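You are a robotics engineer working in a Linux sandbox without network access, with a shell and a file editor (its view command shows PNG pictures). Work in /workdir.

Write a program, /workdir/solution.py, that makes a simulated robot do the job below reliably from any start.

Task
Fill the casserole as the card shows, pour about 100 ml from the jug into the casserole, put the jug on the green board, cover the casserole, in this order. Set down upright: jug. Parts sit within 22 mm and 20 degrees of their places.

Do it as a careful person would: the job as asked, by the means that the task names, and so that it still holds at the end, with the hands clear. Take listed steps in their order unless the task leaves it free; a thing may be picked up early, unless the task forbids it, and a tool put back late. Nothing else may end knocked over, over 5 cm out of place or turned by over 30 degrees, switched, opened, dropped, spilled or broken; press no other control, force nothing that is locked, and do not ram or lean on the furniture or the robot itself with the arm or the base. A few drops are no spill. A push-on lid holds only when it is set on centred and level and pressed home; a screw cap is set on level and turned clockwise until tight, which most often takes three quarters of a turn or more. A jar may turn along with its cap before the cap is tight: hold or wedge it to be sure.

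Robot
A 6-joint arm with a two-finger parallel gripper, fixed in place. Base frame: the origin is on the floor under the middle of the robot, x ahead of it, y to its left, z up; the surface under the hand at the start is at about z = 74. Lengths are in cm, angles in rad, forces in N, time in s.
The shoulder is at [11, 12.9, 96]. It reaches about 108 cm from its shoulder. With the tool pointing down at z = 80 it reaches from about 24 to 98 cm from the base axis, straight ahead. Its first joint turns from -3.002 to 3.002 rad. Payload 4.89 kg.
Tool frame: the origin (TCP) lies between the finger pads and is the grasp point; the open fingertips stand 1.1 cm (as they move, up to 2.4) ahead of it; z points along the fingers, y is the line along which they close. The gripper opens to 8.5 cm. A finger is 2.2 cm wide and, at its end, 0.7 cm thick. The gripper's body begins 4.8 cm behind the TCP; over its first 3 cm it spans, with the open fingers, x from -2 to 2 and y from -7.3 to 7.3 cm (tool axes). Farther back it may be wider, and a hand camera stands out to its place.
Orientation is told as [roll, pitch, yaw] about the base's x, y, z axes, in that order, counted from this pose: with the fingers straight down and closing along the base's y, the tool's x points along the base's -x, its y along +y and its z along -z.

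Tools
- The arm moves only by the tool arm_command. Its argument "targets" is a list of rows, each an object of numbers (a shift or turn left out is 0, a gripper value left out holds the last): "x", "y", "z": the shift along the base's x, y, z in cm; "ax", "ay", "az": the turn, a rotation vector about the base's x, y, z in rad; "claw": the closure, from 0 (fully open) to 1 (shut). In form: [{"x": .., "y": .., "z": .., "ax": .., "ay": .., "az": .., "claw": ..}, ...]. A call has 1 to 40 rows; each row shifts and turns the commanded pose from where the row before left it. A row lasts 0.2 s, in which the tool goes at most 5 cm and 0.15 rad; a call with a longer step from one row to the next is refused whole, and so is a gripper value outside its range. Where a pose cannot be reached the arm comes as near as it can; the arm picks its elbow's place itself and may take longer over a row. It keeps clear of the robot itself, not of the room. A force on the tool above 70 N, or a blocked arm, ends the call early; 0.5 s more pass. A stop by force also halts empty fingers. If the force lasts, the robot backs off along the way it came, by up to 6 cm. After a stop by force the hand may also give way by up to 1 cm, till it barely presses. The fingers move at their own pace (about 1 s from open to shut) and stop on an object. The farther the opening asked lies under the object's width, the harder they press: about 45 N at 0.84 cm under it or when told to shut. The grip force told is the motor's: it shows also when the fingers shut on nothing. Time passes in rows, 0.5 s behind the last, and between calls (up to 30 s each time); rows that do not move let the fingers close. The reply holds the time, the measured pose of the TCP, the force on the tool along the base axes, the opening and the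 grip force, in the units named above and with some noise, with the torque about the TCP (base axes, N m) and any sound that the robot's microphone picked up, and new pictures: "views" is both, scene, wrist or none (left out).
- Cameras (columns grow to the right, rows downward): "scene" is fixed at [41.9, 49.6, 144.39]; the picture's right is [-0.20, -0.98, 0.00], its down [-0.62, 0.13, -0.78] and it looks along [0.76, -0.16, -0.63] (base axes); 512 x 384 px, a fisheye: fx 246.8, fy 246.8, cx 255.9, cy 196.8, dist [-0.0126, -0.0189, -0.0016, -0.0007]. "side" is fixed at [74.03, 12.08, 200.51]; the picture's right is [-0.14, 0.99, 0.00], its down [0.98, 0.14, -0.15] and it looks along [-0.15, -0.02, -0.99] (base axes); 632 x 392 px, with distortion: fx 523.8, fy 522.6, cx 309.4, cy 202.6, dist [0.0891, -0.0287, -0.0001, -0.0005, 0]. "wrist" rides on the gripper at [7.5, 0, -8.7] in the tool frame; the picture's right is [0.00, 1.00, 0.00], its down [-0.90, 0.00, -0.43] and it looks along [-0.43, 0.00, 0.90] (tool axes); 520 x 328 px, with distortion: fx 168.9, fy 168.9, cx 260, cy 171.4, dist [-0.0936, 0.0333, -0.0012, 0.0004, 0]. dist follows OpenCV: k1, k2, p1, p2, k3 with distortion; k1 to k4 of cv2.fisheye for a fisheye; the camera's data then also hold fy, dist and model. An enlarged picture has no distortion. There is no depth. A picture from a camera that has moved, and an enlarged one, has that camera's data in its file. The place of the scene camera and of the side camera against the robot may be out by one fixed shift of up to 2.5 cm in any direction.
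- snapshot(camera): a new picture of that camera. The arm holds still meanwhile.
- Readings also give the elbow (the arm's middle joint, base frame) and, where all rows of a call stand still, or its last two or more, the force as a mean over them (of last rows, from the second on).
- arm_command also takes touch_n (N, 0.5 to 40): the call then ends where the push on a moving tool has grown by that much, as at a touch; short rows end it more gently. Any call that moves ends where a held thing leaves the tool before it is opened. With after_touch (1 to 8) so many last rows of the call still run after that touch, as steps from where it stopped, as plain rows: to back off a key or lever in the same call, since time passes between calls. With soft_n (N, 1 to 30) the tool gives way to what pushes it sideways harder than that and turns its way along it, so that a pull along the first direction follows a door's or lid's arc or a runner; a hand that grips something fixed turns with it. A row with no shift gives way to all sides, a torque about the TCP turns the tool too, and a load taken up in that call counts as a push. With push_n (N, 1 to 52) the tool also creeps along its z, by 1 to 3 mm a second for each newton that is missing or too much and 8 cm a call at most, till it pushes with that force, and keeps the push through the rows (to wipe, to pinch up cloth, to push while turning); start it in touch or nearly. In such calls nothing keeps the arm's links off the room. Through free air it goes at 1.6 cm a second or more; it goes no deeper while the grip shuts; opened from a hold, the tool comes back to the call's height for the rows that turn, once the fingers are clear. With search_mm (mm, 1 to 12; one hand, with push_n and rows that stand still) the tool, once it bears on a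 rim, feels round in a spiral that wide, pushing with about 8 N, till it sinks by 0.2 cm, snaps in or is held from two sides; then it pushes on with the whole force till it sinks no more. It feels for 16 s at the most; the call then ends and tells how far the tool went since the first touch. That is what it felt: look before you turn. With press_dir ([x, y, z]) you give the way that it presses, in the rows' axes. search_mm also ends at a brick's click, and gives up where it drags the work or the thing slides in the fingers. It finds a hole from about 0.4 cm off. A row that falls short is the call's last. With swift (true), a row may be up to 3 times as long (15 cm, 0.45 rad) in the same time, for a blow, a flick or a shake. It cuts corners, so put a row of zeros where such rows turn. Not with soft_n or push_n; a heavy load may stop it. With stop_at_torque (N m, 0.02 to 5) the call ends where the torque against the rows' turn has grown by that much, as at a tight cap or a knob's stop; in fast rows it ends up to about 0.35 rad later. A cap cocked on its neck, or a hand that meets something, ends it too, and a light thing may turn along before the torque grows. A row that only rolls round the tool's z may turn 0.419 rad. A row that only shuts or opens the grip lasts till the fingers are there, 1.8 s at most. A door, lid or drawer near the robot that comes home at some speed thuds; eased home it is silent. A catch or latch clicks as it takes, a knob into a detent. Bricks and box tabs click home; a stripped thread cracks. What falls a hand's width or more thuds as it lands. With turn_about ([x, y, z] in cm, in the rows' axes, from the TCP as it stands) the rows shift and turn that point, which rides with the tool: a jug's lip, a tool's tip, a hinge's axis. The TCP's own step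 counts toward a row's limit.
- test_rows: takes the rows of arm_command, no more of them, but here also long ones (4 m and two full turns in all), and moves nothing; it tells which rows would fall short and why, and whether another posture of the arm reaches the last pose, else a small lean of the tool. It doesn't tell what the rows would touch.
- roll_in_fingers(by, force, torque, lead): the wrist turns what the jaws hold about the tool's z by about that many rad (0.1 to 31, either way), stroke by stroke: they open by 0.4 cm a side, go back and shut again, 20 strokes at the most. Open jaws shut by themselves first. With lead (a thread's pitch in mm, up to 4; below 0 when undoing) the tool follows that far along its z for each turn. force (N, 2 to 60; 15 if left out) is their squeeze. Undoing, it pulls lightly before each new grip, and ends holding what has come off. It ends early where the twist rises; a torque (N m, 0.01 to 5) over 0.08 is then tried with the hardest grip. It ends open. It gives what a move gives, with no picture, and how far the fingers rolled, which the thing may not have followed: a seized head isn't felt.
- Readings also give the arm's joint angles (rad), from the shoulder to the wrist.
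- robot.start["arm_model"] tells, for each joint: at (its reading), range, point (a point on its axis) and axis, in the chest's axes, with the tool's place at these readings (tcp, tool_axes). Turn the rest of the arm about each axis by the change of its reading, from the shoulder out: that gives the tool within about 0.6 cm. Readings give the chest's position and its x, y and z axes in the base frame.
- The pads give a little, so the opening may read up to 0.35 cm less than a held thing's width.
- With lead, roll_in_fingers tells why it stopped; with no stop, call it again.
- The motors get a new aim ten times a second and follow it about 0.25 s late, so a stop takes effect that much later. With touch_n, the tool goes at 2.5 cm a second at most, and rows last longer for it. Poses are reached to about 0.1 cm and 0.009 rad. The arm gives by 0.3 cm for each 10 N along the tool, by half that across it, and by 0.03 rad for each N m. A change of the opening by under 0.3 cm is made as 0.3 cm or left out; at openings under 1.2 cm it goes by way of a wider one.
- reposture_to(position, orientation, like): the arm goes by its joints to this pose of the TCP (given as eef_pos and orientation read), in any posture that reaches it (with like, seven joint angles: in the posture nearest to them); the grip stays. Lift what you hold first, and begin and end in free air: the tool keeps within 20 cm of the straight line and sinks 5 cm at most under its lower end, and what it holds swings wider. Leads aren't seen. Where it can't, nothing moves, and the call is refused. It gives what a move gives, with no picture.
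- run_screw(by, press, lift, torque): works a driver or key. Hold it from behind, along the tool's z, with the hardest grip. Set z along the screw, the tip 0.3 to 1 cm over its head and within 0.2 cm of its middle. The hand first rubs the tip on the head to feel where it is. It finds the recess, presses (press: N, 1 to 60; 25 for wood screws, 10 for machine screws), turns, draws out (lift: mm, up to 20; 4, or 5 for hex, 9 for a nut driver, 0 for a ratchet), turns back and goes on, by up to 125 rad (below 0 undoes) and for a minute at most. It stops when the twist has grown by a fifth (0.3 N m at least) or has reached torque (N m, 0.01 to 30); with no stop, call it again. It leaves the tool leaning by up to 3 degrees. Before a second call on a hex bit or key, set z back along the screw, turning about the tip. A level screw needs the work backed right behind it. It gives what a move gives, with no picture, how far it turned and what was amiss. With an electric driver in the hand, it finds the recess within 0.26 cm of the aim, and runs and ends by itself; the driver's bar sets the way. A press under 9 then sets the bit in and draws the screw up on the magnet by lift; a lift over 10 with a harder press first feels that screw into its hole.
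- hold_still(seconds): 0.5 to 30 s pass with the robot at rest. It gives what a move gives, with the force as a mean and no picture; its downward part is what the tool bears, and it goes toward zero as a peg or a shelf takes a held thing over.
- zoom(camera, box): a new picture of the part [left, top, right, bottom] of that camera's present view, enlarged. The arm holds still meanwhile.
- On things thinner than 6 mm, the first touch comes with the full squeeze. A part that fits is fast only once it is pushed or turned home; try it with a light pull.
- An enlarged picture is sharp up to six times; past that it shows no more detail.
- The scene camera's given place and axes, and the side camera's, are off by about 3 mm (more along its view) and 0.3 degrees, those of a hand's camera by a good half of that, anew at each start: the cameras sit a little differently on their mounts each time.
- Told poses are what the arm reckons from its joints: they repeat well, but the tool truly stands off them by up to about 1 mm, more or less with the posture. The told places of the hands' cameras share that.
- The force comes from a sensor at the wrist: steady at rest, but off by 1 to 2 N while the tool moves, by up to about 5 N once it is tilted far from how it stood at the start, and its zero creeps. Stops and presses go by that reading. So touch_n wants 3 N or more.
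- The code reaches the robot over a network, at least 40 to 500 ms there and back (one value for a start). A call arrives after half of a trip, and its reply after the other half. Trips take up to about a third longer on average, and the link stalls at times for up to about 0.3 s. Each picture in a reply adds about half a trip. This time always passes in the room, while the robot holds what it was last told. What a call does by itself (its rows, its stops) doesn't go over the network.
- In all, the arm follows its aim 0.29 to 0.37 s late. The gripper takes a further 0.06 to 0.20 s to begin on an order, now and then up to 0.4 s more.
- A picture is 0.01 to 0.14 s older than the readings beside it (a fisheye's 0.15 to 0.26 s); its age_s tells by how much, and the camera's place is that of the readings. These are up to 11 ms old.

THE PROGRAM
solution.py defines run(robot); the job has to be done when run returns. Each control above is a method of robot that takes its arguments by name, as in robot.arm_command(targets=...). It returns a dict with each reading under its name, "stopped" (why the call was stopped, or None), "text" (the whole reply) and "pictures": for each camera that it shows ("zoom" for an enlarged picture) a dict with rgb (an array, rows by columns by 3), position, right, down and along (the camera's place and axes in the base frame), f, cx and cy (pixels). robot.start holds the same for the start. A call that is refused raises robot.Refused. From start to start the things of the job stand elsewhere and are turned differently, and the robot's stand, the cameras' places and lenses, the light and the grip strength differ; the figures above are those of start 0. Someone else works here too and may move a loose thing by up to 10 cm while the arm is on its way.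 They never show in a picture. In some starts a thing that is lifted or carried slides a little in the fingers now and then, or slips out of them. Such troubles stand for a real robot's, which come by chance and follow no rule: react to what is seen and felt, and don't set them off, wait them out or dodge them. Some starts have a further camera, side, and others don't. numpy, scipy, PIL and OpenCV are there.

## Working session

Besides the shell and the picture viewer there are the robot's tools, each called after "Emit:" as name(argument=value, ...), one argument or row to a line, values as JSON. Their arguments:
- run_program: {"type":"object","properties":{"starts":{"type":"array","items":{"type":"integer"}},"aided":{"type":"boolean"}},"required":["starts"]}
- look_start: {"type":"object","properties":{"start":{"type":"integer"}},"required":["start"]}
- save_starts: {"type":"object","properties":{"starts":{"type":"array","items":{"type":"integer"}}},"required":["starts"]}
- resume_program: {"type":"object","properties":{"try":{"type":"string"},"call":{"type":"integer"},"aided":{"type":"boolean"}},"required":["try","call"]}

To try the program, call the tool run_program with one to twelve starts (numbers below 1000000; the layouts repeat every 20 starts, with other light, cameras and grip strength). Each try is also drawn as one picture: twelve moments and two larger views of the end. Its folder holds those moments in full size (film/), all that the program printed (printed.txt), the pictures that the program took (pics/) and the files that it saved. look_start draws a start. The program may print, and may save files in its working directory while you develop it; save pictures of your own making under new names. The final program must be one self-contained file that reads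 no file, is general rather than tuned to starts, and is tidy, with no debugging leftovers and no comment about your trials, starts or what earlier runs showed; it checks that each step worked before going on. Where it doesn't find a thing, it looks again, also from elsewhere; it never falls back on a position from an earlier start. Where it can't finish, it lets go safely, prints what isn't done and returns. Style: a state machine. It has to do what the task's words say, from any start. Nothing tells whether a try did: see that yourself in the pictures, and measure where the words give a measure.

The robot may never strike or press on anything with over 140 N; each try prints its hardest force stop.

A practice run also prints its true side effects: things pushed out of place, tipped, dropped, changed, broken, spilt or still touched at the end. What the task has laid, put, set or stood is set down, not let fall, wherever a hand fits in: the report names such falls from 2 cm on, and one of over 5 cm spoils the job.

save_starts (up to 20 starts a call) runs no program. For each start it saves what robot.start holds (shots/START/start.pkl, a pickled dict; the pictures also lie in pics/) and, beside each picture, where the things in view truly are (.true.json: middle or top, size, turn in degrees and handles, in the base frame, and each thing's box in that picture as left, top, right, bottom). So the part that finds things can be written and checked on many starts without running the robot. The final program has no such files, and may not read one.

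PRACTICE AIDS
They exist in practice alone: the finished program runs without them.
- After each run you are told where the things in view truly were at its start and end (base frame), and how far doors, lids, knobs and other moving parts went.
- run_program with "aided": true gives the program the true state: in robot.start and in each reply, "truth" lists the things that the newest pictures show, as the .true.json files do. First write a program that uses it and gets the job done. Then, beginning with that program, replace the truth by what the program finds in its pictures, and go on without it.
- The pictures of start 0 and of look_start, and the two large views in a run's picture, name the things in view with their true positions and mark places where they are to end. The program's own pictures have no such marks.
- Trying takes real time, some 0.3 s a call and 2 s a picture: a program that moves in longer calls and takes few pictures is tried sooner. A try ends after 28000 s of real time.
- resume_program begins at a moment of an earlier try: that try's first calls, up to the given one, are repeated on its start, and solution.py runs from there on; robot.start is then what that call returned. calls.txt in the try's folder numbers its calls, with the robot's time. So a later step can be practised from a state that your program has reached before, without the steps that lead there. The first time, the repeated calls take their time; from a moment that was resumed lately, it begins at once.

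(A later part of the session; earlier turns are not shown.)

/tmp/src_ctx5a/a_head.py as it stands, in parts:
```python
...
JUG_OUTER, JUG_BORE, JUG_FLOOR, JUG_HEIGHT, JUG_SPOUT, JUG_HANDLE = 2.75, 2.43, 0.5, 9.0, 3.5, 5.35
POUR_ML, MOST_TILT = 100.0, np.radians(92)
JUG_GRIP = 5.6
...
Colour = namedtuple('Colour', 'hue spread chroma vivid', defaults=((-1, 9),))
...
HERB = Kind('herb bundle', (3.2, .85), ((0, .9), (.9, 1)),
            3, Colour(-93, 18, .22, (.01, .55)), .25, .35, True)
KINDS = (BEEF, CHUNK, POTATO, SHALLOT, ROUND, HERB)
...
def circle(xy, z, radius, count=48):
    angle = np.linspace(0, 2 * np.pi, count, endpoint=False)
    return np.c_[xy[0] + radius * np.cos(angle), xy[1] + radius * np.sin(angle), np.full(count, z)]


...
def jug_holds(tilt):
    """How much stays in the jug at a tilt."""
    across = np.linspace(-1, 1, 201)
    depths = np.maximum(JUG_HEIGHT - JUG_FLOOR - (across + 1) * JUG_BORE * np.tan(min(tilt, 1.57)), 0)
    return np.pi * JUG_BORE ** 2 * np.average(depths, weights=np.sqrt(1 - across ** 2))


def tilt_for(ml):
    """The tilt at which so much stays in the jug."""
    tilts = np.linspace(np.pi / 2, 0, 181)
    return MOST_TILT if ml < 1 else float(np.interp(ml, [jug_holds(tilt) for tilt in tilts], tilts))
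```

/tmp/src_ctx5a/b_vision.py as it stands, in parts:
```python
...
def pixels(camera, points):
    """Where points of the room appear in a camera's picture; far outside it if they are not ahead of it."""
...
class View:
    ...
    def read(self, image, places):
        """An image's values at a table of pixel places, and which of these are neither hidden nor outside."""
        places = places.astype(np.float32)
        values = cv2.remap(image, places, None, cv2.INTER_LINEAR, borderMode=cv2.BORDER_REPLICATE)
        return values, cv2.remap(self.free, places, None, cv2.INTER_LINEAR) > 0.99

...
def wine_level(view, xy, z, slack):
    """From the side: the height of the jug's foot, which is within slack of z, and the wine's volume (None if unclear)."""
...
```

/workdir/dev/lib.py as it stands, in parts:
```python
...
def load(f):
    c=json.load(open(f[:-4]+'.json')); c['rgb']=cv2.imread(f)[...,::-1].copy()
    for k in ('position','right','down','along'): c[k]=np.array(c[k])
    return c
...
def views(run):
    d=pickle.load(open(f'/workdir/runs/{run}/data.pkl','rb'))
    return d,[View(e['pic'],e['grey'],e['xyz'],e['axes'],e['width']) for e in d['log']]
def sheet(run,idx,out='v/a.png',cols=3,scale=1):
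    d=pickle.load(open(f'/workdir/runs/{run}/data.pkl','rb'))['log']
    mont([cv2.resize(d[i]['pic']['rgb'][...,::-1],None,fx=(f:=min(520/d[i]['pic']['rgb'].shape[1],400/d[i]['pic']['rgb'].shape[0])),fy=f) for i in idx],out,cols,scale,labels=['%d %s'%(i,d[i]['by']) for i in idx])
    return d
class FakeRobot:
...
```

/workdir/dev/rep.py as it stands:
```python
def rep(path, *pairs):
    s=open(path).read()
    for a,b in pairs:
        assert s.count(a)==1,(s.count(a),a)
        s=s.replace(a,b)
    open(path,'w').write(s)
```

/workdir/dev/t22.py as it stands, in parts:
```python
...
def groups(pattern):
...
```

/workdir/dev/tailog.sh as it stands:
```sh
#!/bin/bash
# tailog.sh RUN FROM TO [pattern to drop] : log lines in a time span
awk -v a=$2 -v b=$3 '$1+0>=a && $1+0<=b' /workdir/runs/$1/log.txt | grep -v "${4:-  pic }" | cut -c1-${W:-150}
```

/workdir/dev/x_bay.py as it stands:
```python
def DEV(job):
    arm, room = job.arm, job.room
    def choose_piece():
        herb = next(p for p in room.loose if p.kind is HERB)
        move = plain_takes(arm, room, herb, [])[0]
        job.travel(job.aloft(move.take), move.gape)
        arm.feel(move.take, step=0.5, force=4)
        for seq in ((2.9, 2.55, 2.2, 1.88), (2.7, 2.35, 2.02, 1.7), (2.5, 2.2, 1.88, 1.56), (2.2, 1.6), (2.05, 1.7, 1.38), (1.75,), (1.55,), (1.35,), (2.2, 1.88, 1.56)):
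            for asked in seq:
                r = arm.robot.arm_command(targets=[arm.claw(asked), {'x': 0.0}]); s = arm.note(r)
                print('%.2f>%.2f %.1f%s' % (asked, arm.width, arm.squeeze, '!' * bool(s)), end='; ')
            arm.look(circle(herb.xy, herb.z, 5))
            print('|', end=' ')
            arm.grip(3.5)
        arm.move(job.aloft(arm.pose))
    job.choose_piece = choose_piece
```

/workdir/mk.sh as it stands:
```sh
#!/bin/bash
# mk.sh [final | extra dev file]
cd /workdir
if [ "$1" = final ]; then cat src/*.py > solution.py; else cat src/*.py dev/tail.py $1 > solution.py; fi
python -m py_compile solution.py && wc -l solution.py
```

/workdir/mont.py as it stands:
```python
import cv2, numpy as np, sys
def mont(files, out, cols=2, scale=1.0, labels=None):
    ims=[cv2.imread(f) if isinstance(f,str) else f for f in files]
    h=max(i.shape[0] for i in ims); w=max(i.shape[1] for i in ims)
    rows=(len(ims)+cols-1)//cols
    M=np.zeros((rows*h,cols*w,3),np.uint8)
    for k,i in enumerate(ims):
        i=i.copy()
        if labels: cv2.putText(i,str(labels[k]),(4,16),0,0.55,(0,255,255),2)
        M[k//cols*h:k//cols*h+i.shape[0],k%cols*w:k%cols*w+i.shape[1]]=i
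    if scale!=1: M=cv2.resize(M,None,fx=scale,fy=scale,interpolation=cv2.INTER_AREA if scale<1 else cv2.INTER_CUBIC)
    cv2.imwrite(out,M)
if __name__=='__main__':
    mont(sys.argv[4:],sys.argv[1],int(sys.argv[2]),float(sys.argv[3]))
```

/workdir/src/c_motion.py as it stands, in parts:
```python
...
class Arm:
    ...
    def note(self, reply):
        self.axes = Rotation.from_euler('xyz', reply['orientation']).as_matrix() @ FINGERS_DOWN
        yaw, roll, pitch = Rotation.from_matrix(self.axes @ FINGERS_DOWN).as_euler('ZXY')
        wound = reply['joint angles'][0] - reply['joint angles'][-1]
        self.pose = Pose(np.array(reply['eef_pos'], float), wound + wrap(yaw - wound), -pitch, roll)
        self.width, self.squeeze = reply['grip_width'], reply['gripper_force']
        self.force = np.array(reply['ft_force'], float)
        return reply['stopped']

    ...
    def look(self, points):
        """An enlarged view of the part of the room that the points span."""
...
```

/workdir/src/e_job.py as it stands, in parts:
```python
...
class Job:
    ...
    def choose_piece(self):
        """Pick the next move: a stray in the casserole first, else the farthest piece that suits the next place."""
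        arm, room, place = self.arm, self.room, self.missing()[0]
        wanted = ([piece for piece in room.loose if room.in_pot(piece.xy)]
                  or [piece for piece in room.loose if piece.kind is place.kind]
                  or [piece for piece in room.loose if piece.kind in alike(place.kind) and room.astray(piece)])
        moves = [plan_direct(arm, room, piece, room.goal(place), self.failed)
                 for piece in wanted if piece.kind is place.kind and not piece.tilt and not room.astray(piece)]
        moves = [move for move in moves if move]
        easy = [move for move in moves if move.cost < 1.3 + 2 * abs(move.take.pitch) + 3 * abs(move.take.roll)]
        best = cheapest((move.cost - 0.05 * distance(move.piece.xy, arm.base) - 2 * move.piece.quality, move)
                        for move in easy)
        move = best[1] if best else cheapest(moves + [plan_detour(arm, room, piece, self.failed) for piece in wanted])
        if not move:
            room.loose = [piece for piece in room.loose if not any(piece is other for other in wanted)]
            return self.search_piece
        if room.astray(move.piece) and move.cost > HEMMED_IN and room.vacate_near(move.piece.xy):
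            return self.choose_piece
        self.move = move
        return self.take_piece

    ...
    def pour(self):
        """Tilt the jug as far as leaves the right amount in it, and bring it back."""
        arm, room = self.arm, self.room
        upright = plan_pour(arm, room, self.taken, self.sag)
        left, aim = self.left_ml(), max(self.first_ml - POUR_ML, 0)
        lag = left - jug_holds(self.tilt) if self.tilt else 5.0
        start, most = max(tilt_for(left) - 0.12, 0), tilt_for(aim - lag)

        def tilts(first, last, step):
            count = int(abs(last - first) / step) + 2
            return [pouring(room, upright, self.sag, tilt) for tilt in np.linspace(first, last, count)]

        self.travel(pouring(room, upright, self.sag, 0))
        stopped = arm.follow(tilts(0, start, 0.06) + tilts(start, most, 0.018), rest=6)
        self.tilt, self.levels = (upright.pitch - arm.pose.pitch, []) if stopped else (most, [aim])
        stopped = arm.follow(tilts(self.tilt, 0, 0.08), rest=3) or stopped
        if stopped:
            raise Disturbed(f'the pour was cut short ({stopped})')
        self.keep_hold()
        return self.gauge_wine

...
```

```bash
cd /workdir && python - <<'EOF'
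exec(open('dev/lib.py').read())
ims=[]
for run in ('045_start88','045_start72'):
    d=pickle.load(open(f'runs/{run}/data.pkl','rb'))['log'][-9:]
    for k in (0,3,4,5,7):
        im=d[k]['pic']['rgb'][...,::-1]; h,w=im.shape[:2]
        ims.append(cv2.resize(im[:, w//2-110:w//2+110],None,fx=1.1,fy=1.1))
mont(ims,'v/a.png',5,1)
EOF
W=150 dev/tailog.sh 045_start72 66 82; W=150 dev/tailog.sh 045_start88 58 72
```

```text
  67.0   # [ 46.35 -63.5   77.48] y-142 p-0 r-0 w1.77/1.56 11.8N [ 0.  -0.9  0.5] 
  69.1   # [ 46.35 -63.5   77.48] y-142 p-0 r-0 w3.52/3.50 0.1N [ 0.  -0.7  0.4] 
  70.7   # [ 46.35 -63.5   77.48] y-142 p-0 r-0 w2.21/2.20 0.0N [ 0.2 -0.5  0.3] 
  72.5   # [ 46.35 -63.5   77.49] y-142 p-0 r-0 w1.79/1.60 9.6N [ 0.3 -0.5  0.4] 
  74.6   # [ 46.35 -63.5   77.48] y-142 p-0 r-0 w3.52/3.50 0.1N [ 0.1 -0.7  0.3] 
  76.1   # [ 46.35 -63.5   77.48] y-142 p-0 r-0 w2.05/2.05 0.1N [ 0.  -0.4  0.3] 
  78.3   # [ 46.35 -63.5   77.5 ] y-142 p-0 r-0 w1.47/1.70 38.7N [ 0.  -0.7  0.5] stopped in row 2: the held thing left the tool; the commanded pose i
  79.6   # [ 46.35 -63.5   77.5 ] y-142 p-0 r-0 w1.45/1.38 2.1N [ 0.1 -0.4  0.4] 
  81.8   # [ 46.35 -63.5   77.5 ] y-142 p-0 r-0 w3.52/3.50 0.1N [-0.1 -0.7  0.3] 
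  58.7   # [ 24.83 -63.05  77.48] y-112 p-0 r-0 w1.77/1.56 8.7N [ 0.1 -0.1 -0.2] 
  60.3   # [ 24.83 -63.05  77.48] y-112 p-0 r-0 w3.47/3.50 0.1N [ 0.1 -0.1 -0.1] 
  61.6   # [ 24.83 -63.05  77.48] y-112 p-0 r-0 w2.21/2.20 0.0N [0.1 0.1 0. ] 
  62.9   # [ 24.83 -63.05  77.48] y-112 p-0 r-0 w1.77/1.60 4.9N [0.  0.2 0. ] 
  64.5   # [ 24.83 -63.06  77.48] y-112 p-0 r-0 w3.52/3.50 0.0N [ 0.2  0.1 -0.2] 
  66.0   # [ 24.83 -63.06  77.48] y-112 p-0 r-0 w2.05/2.05 0.1N [0.1 0.  0. ] 
  67.7   # [ 24.83 -63.06  77.49] y-112 p-0 r-0 w1.96/1.70 1.0N [0.1 0.4 0. ] stopped in row 2: the held thing left the tool; the commanded pose is no
  69.4   # [ 24.83 -63.06  77.5 ] y-112 p-0 r-0 w2.07/1.38 1.0N [ 0.   0.  -0.1] stopped in row 2: the held thing left the tool; the commanded pose is
  71.0   # [ 24.83 -63.07  77.51] y-112 p-0 r-0 w3.52/3.50 0.0N [ 0.2  0.  -0.2] 
```

View /workdir/v/a.png

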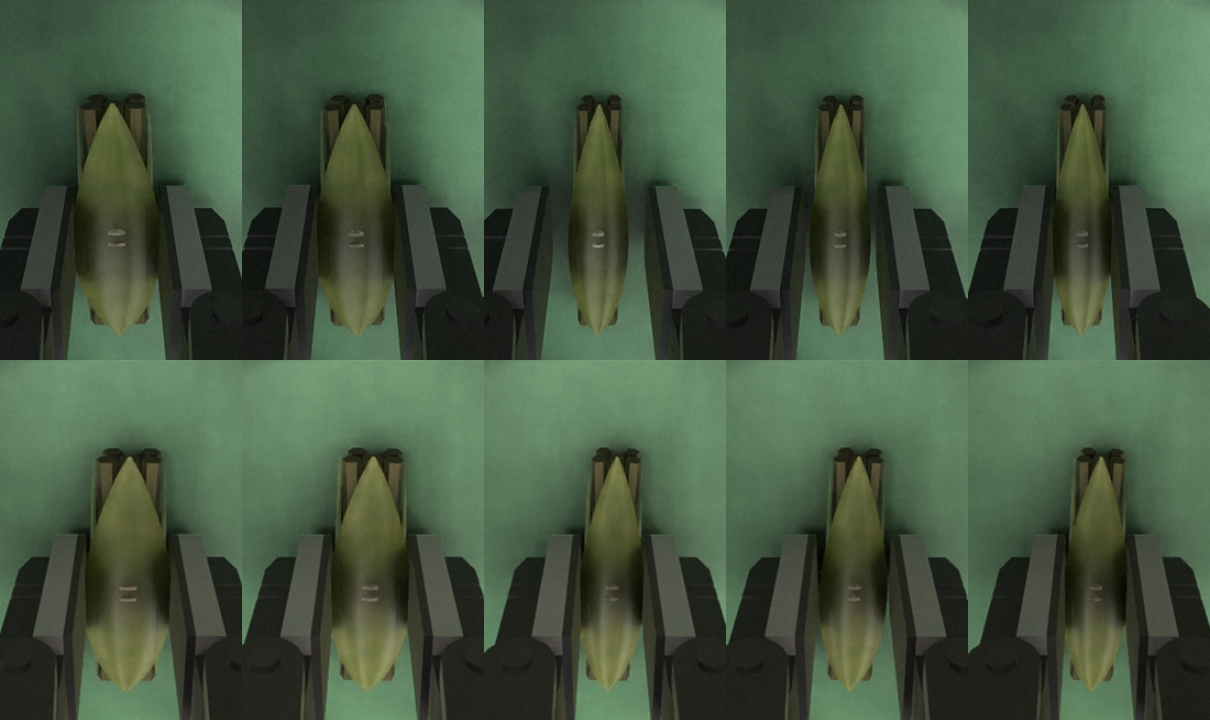

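```bash
cd /workdir && python - <<'EOF'
import re
s=open('dev/x_bay.py').read()
s=re.sub(r"for seq in .*:\n", "for seq in ([(2.2, 1.55)] * 5 + [(1.55,)] * 5 if int(arm.opening * 100) % 2 else [(1.55,)] * 5 + [(2.2, 1.55)] * 5):\n", s)
s=s.replace("            arm.look(circle(herb.xy, herb.z, 5))\n","").replace("                print('%.2f>%.2f %.1f%s' % (asked,","                if asked < 2: print('%d>%.2f %.1f%s' % (len(seq),").replace("            print('|', end=' ')\n","")
open('dev/x_bay.py','w').write(s)
EOF
./mk.sh dev/x_bay.py
```

```text
2022 solution.py
```

Emit:
run_program(
  starts=[88,72,52,42,60],
  aided=true,
)

```text
start 88: the program ran to its end; ended at 82 s after 47 calls; force stops 0; side effects: none; picture: runs/046_start88/film.png
truly, at the start (base frame, cm): casserole middle [62.4, -50.6, 78.3], turned -137.0 degrees; seared beef joint middle [21.1, -53.9, 76.7], turned -15.0 degrees; seared beef joint middle [33.5, -57.9, 76.7], turned -20.0 degrees; carrot chunk middle [10.0, -78.4, 76.2], turned 39.0 degrees; carrot chunk middle [16.1, -80.4, 76.2], turned -14.0 degrees; carrot chunk middle [22.2, -82.3, 76.2], turned 125.0 degrees; carrot chunk middle [28.3, -84.3, 76.2], turned 35.0 degrees; carrot chunk middle [11.9, -72.4, 76.2], turned 28.0 degrees; potato half middle [13.8, -66.4, 76.0], turned 73.0 degrees; potato half middle [19.9, -68.4, 76.0], turned 164.0 degrees; potato half middle [26.0, -70.3, 76.0], turned 98.0 degrees; potato half middle [32.1, -72.3, 76.0], turned 18.0 degrees; potato half middle [30.2, -78.3, 76.0], turned 89.0 degrees; peeled shallot middle [18.0, -74.4, 76.4], turned -11.0 degrees; peeled shallot middle [24.1, -76.3, 76.4], turned 69.0 degrees; carrot round middle [15.9, -60.0,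 75.4], turned 96.0 degrees
truly, at the end (base frame, cm): casserole middle [62.4, -50.6, 78.3], turned -137.0 degrees; seared beef joint middle [21.1, -53.9, 76.7], turned -15.0 degrees; seared beef joint middle [33.5, -57.9, 76.7], turned -20.0 degrees; carrot chunk middle [10.0, -78.4, 76.2], turned 39.0 degrees; carrot chunk middle [16.1, -80.4, 76.2], turned -14.0 degrees; carrot chunk middle [22.2, -82.3, 76.2], turned 125.0 degrees; carrot chunk middle [28.3, -84.3, 76.2], turned 35.0 degrees; carrot chunk middle [11.9, -72.4, 76.2], turned 28.0 degrees; potato half middle [13.8, -66.4, 76.0], turned 73.0 degrees; potato half middle [19.9, -68.4, 76.0], turned 164.0 degrees; potato half middle [26.0, -70.3, 76.0], turned 98.0 degrees; potato half middle [32.1, -72.3, 76.0], turned 18.0 degrees; potato half middle [30.2, -78.3, 76.0], turned 89.0 degrees; peeled shallot middle [18.0, -74.4, 76.4], turned -11.0 degrees; peeled shallot middle [24.1, -76.3, 76.4], turned 69.0 degrees; carrot round middle [15.9, -60.0, 75.4], turned 96.0 degrees
2>1.73 10.2; 2>1.77 8.9; 2>1.73 9.6; 2>1.77 8.1; 2>1.73 8.3; 1>1.73 9.4; 1>1.73 9.9; 1>1.73 8.7; 1>1.73 8.8; 1>1.73 9.7;

start 72: the program ran to its end; ended at 95 s after 47 calls; force stops 0; side effects: none; picture: runs/046_start72/film.png
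truly, at the start (base frame, cm): casserole middle [70.5, -42.7, 78.3], turned -138.0 degrees; seared beef joint middle [47.8, -53.7, 76.7], turned -47.0 degrees; seared beef joint middle [56.2, -63.6, 76.7], turned -52.0 degrees; carrot chunk middle [25.5, -68.6, 76.2], turned 7.0 degrees; carrot chunk middle [29.6, -73.5, 76.2], turned -46.0 degrees; carrot chunk middle [33.7, -78.4, 76.2], turned 94.0 degrees; carrot chunk middle [37.9, -83.3, 76.2], turned 3.0 degrees; carrot chunk middle [30.3, -64.5, 76.2], turned -4.0 degrees; potato half middle [35.1, -60.5, 76.0], turned 42.0 degrees; potato half middle [39.2, -65.3, 76.0], turned 132.0 degrees; potato half middle [43.4, -70.2, 76.0], turned 66.0 degrees; potato half middle [47.5, -75.1, 76.0], turned -14.0 degrees; potato half middle [42.7, -79.2, 76.0], turned 57.0 degrees; peeled shallot middle [34.4, -69.4, 76.4], turned -43.0 degrees; peeled shallot middle [38.5, -74.3, 76.4], turned 38.0 degrees; carrot round middle [40.2, -56.1, 75.4], turned 64.0 degrees
truly, at the end (base frame, cm): casserole middle [70.5, -42.7, 78.3], turned -138.0 degrees; seared beef joint middle [47.8, -53.7, 76.7], turned -47.0 degrees; seared beef joint middle [56.2, -63.6, 76.7], turned -52.0 degrees; carrot chunk middle [25.5, -68.6, 76.2], turned 7.0 degrees; carrot chunk middle [29.6, -73.5, 76.2], turned -46.0 degrees; carrot chunk middle [33.7, -78.4, 76.2], turned 94.0 degrees; carrot chunk middle [37.9, -83.3, 76.2], turned 3.0 degrees; carrot chunk middle [30.3, -64.5, 76.2], turned -4.0 degrees; potato half middle [35.1, -60.5, 76.0], turned 42.0 degrees; potato half middle [39.2, -65.3, 76.0], turned 132.0 degrees; potato half middle [43.4, -70.2, 76.0], turned 66.0 degrees; potato half middle [47.5, -75.1, 76.0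], turned -14.0 degrees; potato half middle [42.7, -79.2, 76.0], turned 57.0 degrees; peeled shallot middle [34.4, -69.4, 76.4], turned -43.0 degrees; peeled shallot middle [38.5, -74.3, 76.4], turned 38.0 degrees; carrot round middle [40.2, -56.1, 75.4], turned 64.0 degrees
2>1.79 14.1; 2>1.79 14.0; 2>1.79 14.7; 2>1.79 11.4; 2>1.79 10.2; 1>1.79 10.9; 1>1.79 11.0; 1>1.79 11.5; 1>1.79 11.5; 1>1.79 10.9;

start 52: the program ran to its end; ended at 84 s after 47 calls; force stops 0; side effects: none; picture: runs/046_start52/film.png
truly, at the start (base frame, cm): casserole middle [70.5, -42.7, 78.3], turned -138.0 degrees; seared beef joint middle [47.8, -53.7, 76.7], turned -47.0 degrees; seared beef joint middle [56.3, -63.6, 76.7], turned -52.0 degrees; carrot chunk middle [25.5, -68.6, 76.2], turned 7.0 degrees; carrot chunk middle [29.6, -73.5, 76.2], turned -46.0 degrees; carrot chunk middle [33.8, -78.4, 76.2], turned 94.0 degrees; carrot chunk middle [37.9, -83.2, 76.2], turned 3.0 degrees; carrot chunk middle [30.3, -64.5, 76.2], turned -4.0 degrees; potato half middle [35.1, -60.5, 76.0], turned 42.0 degrees; potato half middle [39.2, -65.3, 76.0], turned 132.0 degrees; potato half middle [43.4, -70.2, 76.0], turned 66.0 degrees; potato half middle [47.5, -75.1, 76.0], turned -14.0 degrees; potato half middle [42.7, -79.2, 76.0], turned 57.0 degrees; peeled shallot middle [34.4, -69.4, 76.4], turned -43.0 degrees; peeled shallot middle [38.6, -74.3, 76.4], turned 38.0 degrees; carrot round middle [40.2, -56.1, 75.4], turned 64.0 degrees
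truly, at the end (base frame, cm): casserole middle [70.5, -42.7, 78.3], turned -138.0 degrees; seared beef joint middle [47.8, -53.7, 76.7], turned -47.0 degrees; seared beef joint middle [56.3, -63.6, 76.7], turned -52.0 degrees; carrot chunk middle [25.5, -68.6, 76.2], turned 7.0 degrees; carrot chunk middle [29.6, -73.5, 76.2], turned -46.0 degrees; carrot chunk middle [33.8, -78.4, 76.2], turned 94.0 degrees; carrot chunk middle [37.9, -83.2, 76.2], turned 3.0 degrees; carrot chunk middle [30.3, -64.5, 76.2], turned -4.0 degrees; potato half middle [35.1, -60.5, 76.0], turned 42.0 degrees; potato half middle [39.2, -65.3, 76.0], turned 132.0 degrees; potato half middle [43.4, -70.2, 76.0], turned 66.0 degrees; potato half middle [47.5, -75.1, 76.0], turned -14.0 degrees; potato half middle [42.7, -79.2, 76.0], turned 57.0 degrees; peeled shallot middle [34.4, -69.4, 76.4], turned -43.0 degrees; peeled shallot middle [38.6, -74.3, 76.4], turned 38.0 degrees; carrot round middle [40.2, -56.1, 75.4], turned 64.0 degrees
1>1.80 14.1; 1>1.80 12.8; 1>1.80 11.1; 1>1.80 12.0; 1>1.80 13.0; 2>1.80 12.5; 2>1.80 13.1; 2>1.80 13.5; 2>1.80 10.0; 2>1.80 11.7;

start 42: the program ran to its end; ended at 101 s after 47 calls; force stops 0; side effects: none; picture: runs/046_start42/film.png
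truly, at the start (base frame, cm): casserole middle [66.0, -45.1, 78.3], turned -134.0 degrees; seared beef joint middle [23.8, -88.5, 76.7], turned 110.0 degrees; seared beef joint middle [20.1, -76.0, 76.7], turned 104.0 degrees; carrot chunk middle [50.3, -83.9, 76.2], turned 163.0 degrees; carrot chunk middle [48.5, -77.7, 76.2], turned 110.0 degrees; carrot chunk middle [46.7, -71.6, 76.2], turned -110.0 degrees; carrot chunk middle [44.9, -65.5, 76.2], turned 159.0 degrees; carrot chunk middle [44.3, -85.7, 76.2], turned 152.0 degrees; potato half middle [38.2, -87.4, 76.0], turned -162.0 degrees; potato half middle [36.4, -81.3, 76.0], turned -72.0 degrees; potato half middle [34.6, -75.2, 76.0], turned -138.0 degrees; potato half middle [32.8, -69.0, 76.0], turned 142.0 degrees; potato half middle [38.8, -67.2, 76.0], turned -147.0 degrees; peeled shallot middle [42.4, -79.5, 76.4], turned 113.0 degrees; peeled shallot middle [40.6, -73.4, 76.4], turned -166.0 degrees; carrot round middle [31.8, -89.3, 75.4], turned -140.0 degrees
truly, at the end (base frame, cm): casserole middle [66.0, -45.1, 78.3], turned -134.0 degrees; seared beef joint middle [23.8, -88.5, 76.7], turned 110.0 degrees; seared beef joint middle [20.1, -76.0, 76.7], turned 104.0 degrees; carrot chunk middle [50.3, -83.9, 76.2], turned 163.0 degrees; carrot chunk middle [48.5, -77.7, 76.2], turned 110.0 degrees; carrot chunk middle [46.7, -71.6, 76.2], turned -110.0 degrees; carrot chunk middle [44.9, -65.5, 76.2], turned 159.0 degrees; carrot chunk middle [44.3, -85.7, 76.2], turned 152.0 degrees; potato half middle [38.2, -87.4, 76.0], turned -162.0 degrees; potato half middle [36.4, -81.3, 76.0], turned -72.0 degrees; potato half middle [34.6, -75.2, 76.0], turned -138.0 degrees; potato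 half middle [32.8, -69.0, 76.0], turned 142.0 degrees; potato half middle [38.8, -67.2, 76.0], turned -147.0 degrees; peeled shallot middle [42.4, -79.5, 76.4], turned 113.0 degrees; peeled shallot middle [40.6, -73.4, 76.4], turned -166.0 degrees; carrot round middle [31.8, -89.3, 75.4], turned -140.0 degrees
1>1.84 10.5; 1>1.80 13.1; 1>1.80 10.3; 1>1.80 11.4; 1>1.80 10.4; 2>1.80 9.7; 2>1.80 10.1; 2>1.80 10.6; 2>1.80 10.0; 2>1.80 9.8;

start 60: the program ran to its end; ended at 79 s after 47 calls; force stops 0; side effects: none; picture: runs/046_start60/film.png
truly, at the start (base frame, cm): casserole middle [69.1, 12.6, 78.3], turned -93.0 degrees; seared beef joint middle [66.6, -20.4, 76.7], turned 19.0 degrees; seared beef joint middle [79.1, -16.9, 76.7], turned 13.0 degrees; carrot chunk middle [70.8, -46.9, 76.2], turned 73.0 degrees; carrot chunk middle [76.9, -45.2, 76.2], turned 19.0 degrees; carrot chunk middle [83.1, -43.5, 76.2], turned 159.0 degrees; carrot chunk middle [89.2, -41.8, 76.2], turned 68.0 degrees; carrot chunk middle [69.1, -40.9, 76.2], turned 61.0 degrees; potato half middle [67.4, -34.8, 76.0], turned 107.0 degrees; potato half middle [73.5, -33.1, 76.0], turned -163.0 degrees; potato half middle [79.7, -31.4, 76.0], turned 131.0 degrees; potato half middle [85.9, -29.6, 76.0], turned 52.0 degrees; potato half middle [87.6, -35.7, 76.0], turned 122.0 degrees; peeled shallot middle [75.2, -39.1, 76.4], turned 22.0 degrees; peeled shallot middle [81.4, -37.4, 76.4], turned 103.0 degrees; carrot round middle [65.6, -28.3, 75.4], turned 129.0 degrees
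truly, at the end (base frame, cm): casserole middle [69.1, 12.6, 78.3], turned -93.0 degrees; seared beef joint middle [66.6, -20.4, 76.7], turned 19.0 degrees; seared beef joint middle [79.1, -16.9, 76.7], turned 13.0 degrees; carrot chunk middle [70.8, -46.9, 76.2], turned 73.0 degrees; carrot chunk middle [76.9, -45.2, 76.2], turned 19.0 degrees; carrot chunk middle [83.1, -43.5, 76.2], turned 159.0 degrees; carrot chunk middle [89.2, -41.8, 76.2], turned 68.0 degrees; carrot chunk middle [69.1, -40.9, 76.2], turned 61.0 degrees; potato half middle [67.4, -34.8, 76.0], turned 107.0 degrees; potato half middle [73.5, -33.1, 76.0], turned -163.0 degrees; potato half middle [79.7, -31.4, 76.0], turned 131.0 degrees; potato half middle [85.9, -29.6, 76.0], turned 52.0 degrees; potato half middle [87.6, -35.7, 76.0], turned 122.0 degrees; peeled shallot middle [75.2, -39.1, 76.4], turned 22.0 degrees; peeled shallot middle [81.4, -37.4, 76.4], turned 103.0 degrees; carrot round middle [65.6, -28.3, 75.4], turned 129.0 degrees
2>1.84 6.3; 2>1.84 6.6; 2>1.84 6.9; 2>1.84 6.6; 2>1.84 6.3; 1>1.84 6.5; 1>1.84 5.9; 1>1.84 6.7; 1>1.84 6.1; 1>1.84 7.0;
```

```bash
cd /workdir && python - <<'EOF'
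exec(open('dev/rep.py').read())
rep('src/a_head.py',("3, Colour(-93, 18, .22, (.01, .55)), .25, .35, True)","3, Colour(-93, 18, .22, (.01, .55)), .25, .15, True)"))
import re,glob,collections,numpy as np
rows=collections.defaultdict(list)
for f in sorted(glob.glob('runs/0[2-4]*/log.txt')):
    if f[5:8] in('044','045','046'): continue
    prev=None; st=None
    for l in open(f):
        if 'STATE' in l: st=l.split()[-1]
        m=re.search(r' w([\d.]+)/([\d.]+) ([\d.]+)N',l)
        if m:
            w,a,n=map(float,m.groups())
            if st=='take_piece' and prev is not None and a<prev-0.6 and n>1 and float(l.split(']')[0].split()[-1])<83: rows[a].append((w-a,n,'stopped' in l,f[5:16]))
            prev=a
for a,r in sorted(rows.items()):
    if len(r)>3:
        d=np.array([x[:2] for x in r]); print(a,len(r),'under',np.percentile(d[:,0],[0,5,50,100]).round(2),'N',np.percentile(d[:,1],[0,5,50,95,100]).round(1),[x for x in r if x[2]][:4])
EOF
python - <<'EOF'
exec(open('/workdir/dev/lib.py').read())
d=pickle.load(open('runs/043_start80/data.pkl','rb'))['log']
idx=[i for i,e in enumerate(d) if e['by']=='read_held_jug']; print(idx,[round(d[i]['t']) for i in idx])
sheet('043_start80',[idx[0],idx[1],idx[3],idx[4]],cols=2)
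EOF
grep -n "def wine_level" -A42 src/b_vision.py
```

```text
1.35 80 under [0.26 0.31 0.42 0.5 ] N [ 9.1 10.5 13.6 16.5 17.5] []
2.52 438 under [0.23 0.31 0.37 1.29] N [ 5.1  6.7  9.6 17.  27.8] []
2.63 182 under [0.2  0.22 0.29 0.46] N [ 4.   4.8  6.6  9.8 20.3] []
2.75 399 under [0.36 0.36 0.38 0.64] N [ 6.6  7.6 10.7 17.3 20.2] []
3.24 145 under [0.15 0.31 0.39 0.53] N [ 3.9  7.3 11.  18.4 22.6] []
3.35 15 under [0.04 0.04 0.37 0.45] N [ 1.8  1.9  9.  12.4 12.9] []
4.4 200 under [0.31 0.32 0.39 1.15] N [ 8.9  9.7 12.6 17.5 29.7] []
[91, 93, 95, 97, 99, 101, 103, 106] [676, 704, 707, 709, 736, 738, 741, 750]
513:def wine_level(view, xy, z, slack):
514-    """From the side: the height of the jug's foot, which is within slack of z, and the wine's volume (None if unclear)."""
515-    heights = z + np.arange(-slack - 1, JUG_HEIGHT + 1, 0.04)
516-    sides = bearing(view.eye[:2] - xy) + np.radians([-44, -36, -28, -20, 20, 28, 36, 44])
517-    walls = []
518-    for angles in (sides, np.pi + 2 * sides.mean() - sides):
519-        ring_points = np.c_[np.cos(angles), np.sin(angles), np.zeros(len(angles))] * JUG_BORE
520-        shade, _ = view.probe(view.colour[..., 2], at(xy, 0) + ring_points[:, None] + heights[None, :, None] * UP)
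521-        walls.append(shade)
522-    near, outline = walls[0], np.where(heights < view.eye[2], walls[1], walls[0])
523-    steps = [np.median(gaussian_filter1d(shade, 2.5, axis=1, order=1), 0) * 6 for shade in (near, outline)]
524-    floor = np.where(np.abs(heights - z - JUG_FLOOR) < slack, steps[0], 0).argmin()
525-    darkest = np.median(near[:, floor + 5:floor + 12])
526-    lighter = np.median(near, 0) > darkest + 0.55
527-    beyond = np.cumsum(lighter & (heights > heights[floor] + 0.3)) * 0.04
528-    score = np.where(heights > heights[floor] + 0.1, np.minimum(steps[1], 0.8) + np.abs(steps[0]).clip(0, 0.4) - beyond, -9)
529-    if steps[0][floor] > -0.15 or score.max() < 0.3:
530-        return z, None
531-    return heights[floor] - JUG_FLOOR, np.pi * JUG_BORE ** 2 * (heights[score.argmax()] - heights[floor])
```

View /workdir/v/a.png

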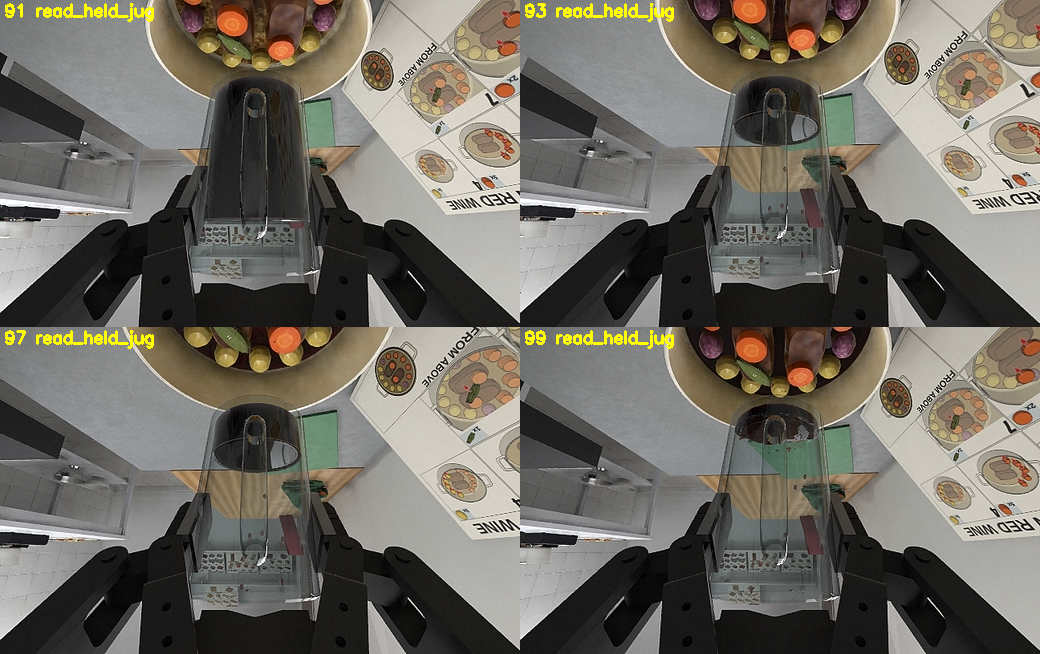

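```bash
cd /workdir && for r in 043_start8{0,1,2,3,4,5,6,7,8,9}; do echo -n "$r "; awk '/STATE gauge_wine/{g=1} /STATE put_jug/{g=0} g&&/wine_level/{printf "%s%s ", $4,$5} g&&/p-[34]/{printf "%s ", substr($0, index($0," p-"),5)}' runs/$r/log.txt; echo; done; python - <<'EOF'
exec(open('/workdir/dev/lib.py').read())
ims=[]
for run in ('043_start80','043_start86','043_start81'):
    d,V=views(run); d=d['log']
    idx=[i for i,e in enumerate(d) if e['by']=='read_held_jug']
    for i in idx[:2]+[idx[-1]]:
        v=V[i]; e=d[i]; foot=e['xyz'][2]-JUG_GRIP
        im=v.camera['rgb'][...,::-1].copy(); s=2.4
        im=cv2.resize(im,None,fx=s,fy=s,interpolation=cv2.INTER_CUBIC)
        z,ml=wine_level(v,e['xyz'][:2],foot,0.75)
        for h,c in ((z+JUG_FLOOR,(0,255,0)),(z+JUG_FLOOR+(ml or 0)/np.pi/JUG_BORE**2,(0,0,255))):
            for p in pixels(v.camera,circle(e['xyz'],h,JUG_BORE,24)): cv2.circle(im,tuple(np.round((p+.5)*s).astype(int)),1,c,-1)
        h,w=im.shape[:2]; im=im[140:640,w//2-180:w//2+180].copy(); cv2.putText(im,'%s %.1f sag %.2f'%(run[-2:],ml or 0,foot-z),(5,20),0,.6,(0,255,255),2)
        ims.append(im)
mont([ims[k] for k in (0,1,3,4,6,7)],'v/a.png',3,1) if 0 else mont([ims[k] for k in (0,3,6,1,4,7)],'v/a.png',3,1)
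EOF
```

```text
043_start80 [95.66,115.76]  p-36 [95.60,31.91] [95.59,31.91] [95.65,31.91]  p-41  p-47 [95.68,2.23] [95.64,2.23] [95.59,2.97] 
043_start81 [96.04,117.24]  p-36 [96.00,18.55] 
043_start82 [96.25,115.76]  p-37 [96.28,14.84] 
043_start83 [96.00,119.47]  p-36 [95.99,17.07] 
043_start84 [96.03,117.98]  p-37 [96.02,17.07] 
043_start85 [95.97,120.21]  p-36 [95.93,18.55] 
043_start86 [95.63,117.24]  p-36 [95.58,28.20] [95.63,28.20] [95.57,28.20]  p-40  p-40 [95.66,12.61] 
043_start87 [96.03,108.34]  p-42 [96.01,5.94] 
043_start88 [96.14,121.69]  p-36 [96.06,23.75] 
043_start89 [96.05,117.98]  p-36 [96.09,17.81] 
```

View /workdir/v/a.png

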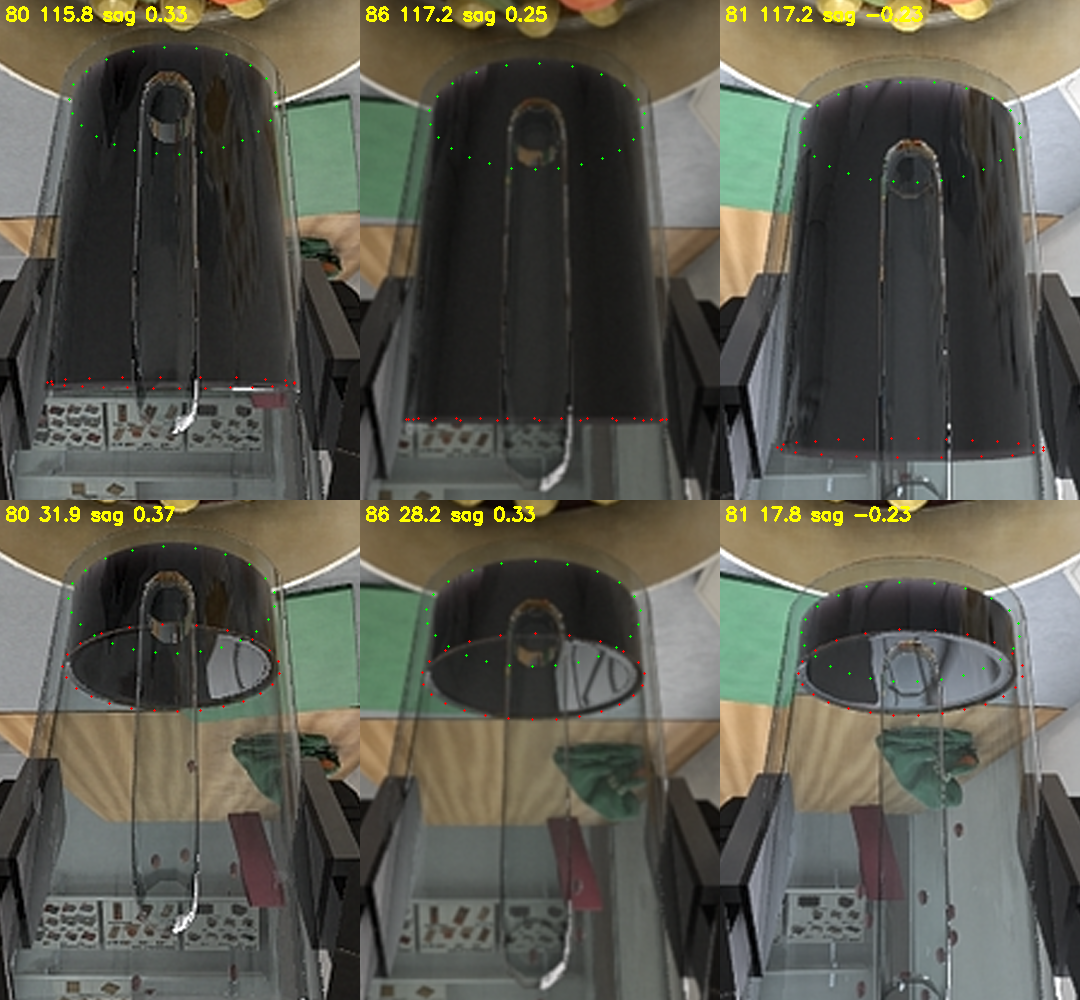

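```bash
cd /workdir && python - <<'EOF'
exec(open('dev/rep.py').read())
rep('src/e_job.py',
("""        lag = left - jug_holds(self.tilt) if self.tilt else 5.0
        start, most = max(tilt_for(left) - 0.12, 0), tilt_for(aim - lag)
""",
"""        further = min(self.tilt + 0.7 * (tilt_for(aim) - tilt_for(left)), MOST_TILT)
        start, most = max(tilt_for(left) - 0.12, 0), max(tilt_for(aim - POUR_LAG), further)
"""))
rep('src/a_head.py',("POUR_ML, MOST_TILT = 100.0, np.radians(92)","POUR_ML, POUR_LAG, MOST_TILT = 100.0, 5.0, np.radians(92)"))
exec(open('/workdir/dev/lib.py').read())
for ml in (119,31.9,28.2,25,19,13.7,8,3): print(ml, np.degrees(tilt_for(ml)).round(1))
s=FakeRobot(82).start; print(s['eef_pos'],s['orientation'],s['joint angles'])
EOF
head -14 runs/043_start82/log.txt | cut -c1-150
```

```text
119 40.6
31.9 74.6
28.2 75.8
25 77.0
19 79.2
13.7 81.4
8 84.0
3 86.9
[26.12, -46.54, 112.76] [0.0, 0.0, 0.0] [-1.429, -0.007, 0.0, 1.616, 1.609, 1.571, -1.429]
   0.0   # [ -2.33 -55.97 117.35] y0 p-0 r0 w8.51/0.00 0.0N [0. 0. 0.] 
   0.0 STATE decide
   0.0 STATE find_casserole
   2.3   # [ -2.31 -55.95 117.37] y-55 p6 r0 w8.51/8.51 0.0N [0.4 0.5 0.2] 
   2.3 DISTURBED the arm did not get there
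   2.3 STATE recover
   3.4   # [ -2.3  -55.95 117.37] y-55 p6 r0 w8.51/8.51 0.2N [0.2 0.3 0.3] 
   4.5   # [ -2.3  -55.95 117.37] y-55 p6 r0 w8.51/8.51 0.0N [0.2 0.3 0.3] 
   4.5 STATE decide
   4.5 STATE find_casserole
   8.8   # [ 55.57 -15.26 117.95] y-17 p12 r-0 w8.51/8.51 0.0N [0.3 0.  0.1] 
   8.8    pic 0 find_casserole
   8.8      spot_pot -> [[ 65.41 -45.05]]
   8.8    pic 1 find_casserole
```

```bash
cd /workdir && python - <<'EOF'
exec(open('/workdir/dev/lib.py').read())
d=sheet('043_start87',[8,9,11,12,13,14,17,18,21],cols=3)
for i in (8,9,11,12,13,17): print(i,[(t['centre'],t['tilt']) for t in d[i]['truth'] or [] if 'beef' in t['name']])
EOF
```

```text
8 [([52.6, -20.9, 76.7], 0), ([64.7, -16.0, 76.7], 0)]
9 [([52.6, -20.9, 76.7], 0), ([64.7, -16.0, 76.7], 0)]
11 [([52.6, -20.9, 76.7], 0), ([62.1, -2.2, 75.9], 180)]
12 [([52.6, -20.9, 76.7], 0), ([62.1, -2.2, 75.9], 180)]
13 [([52.6, -20.9, 76.7], 0), ([62.1, -2.2, 75.9], 180)]
17 [([52.6, -20.9, 76.7], 0), ([73.0, 15.2, 76.4], 180)]
```

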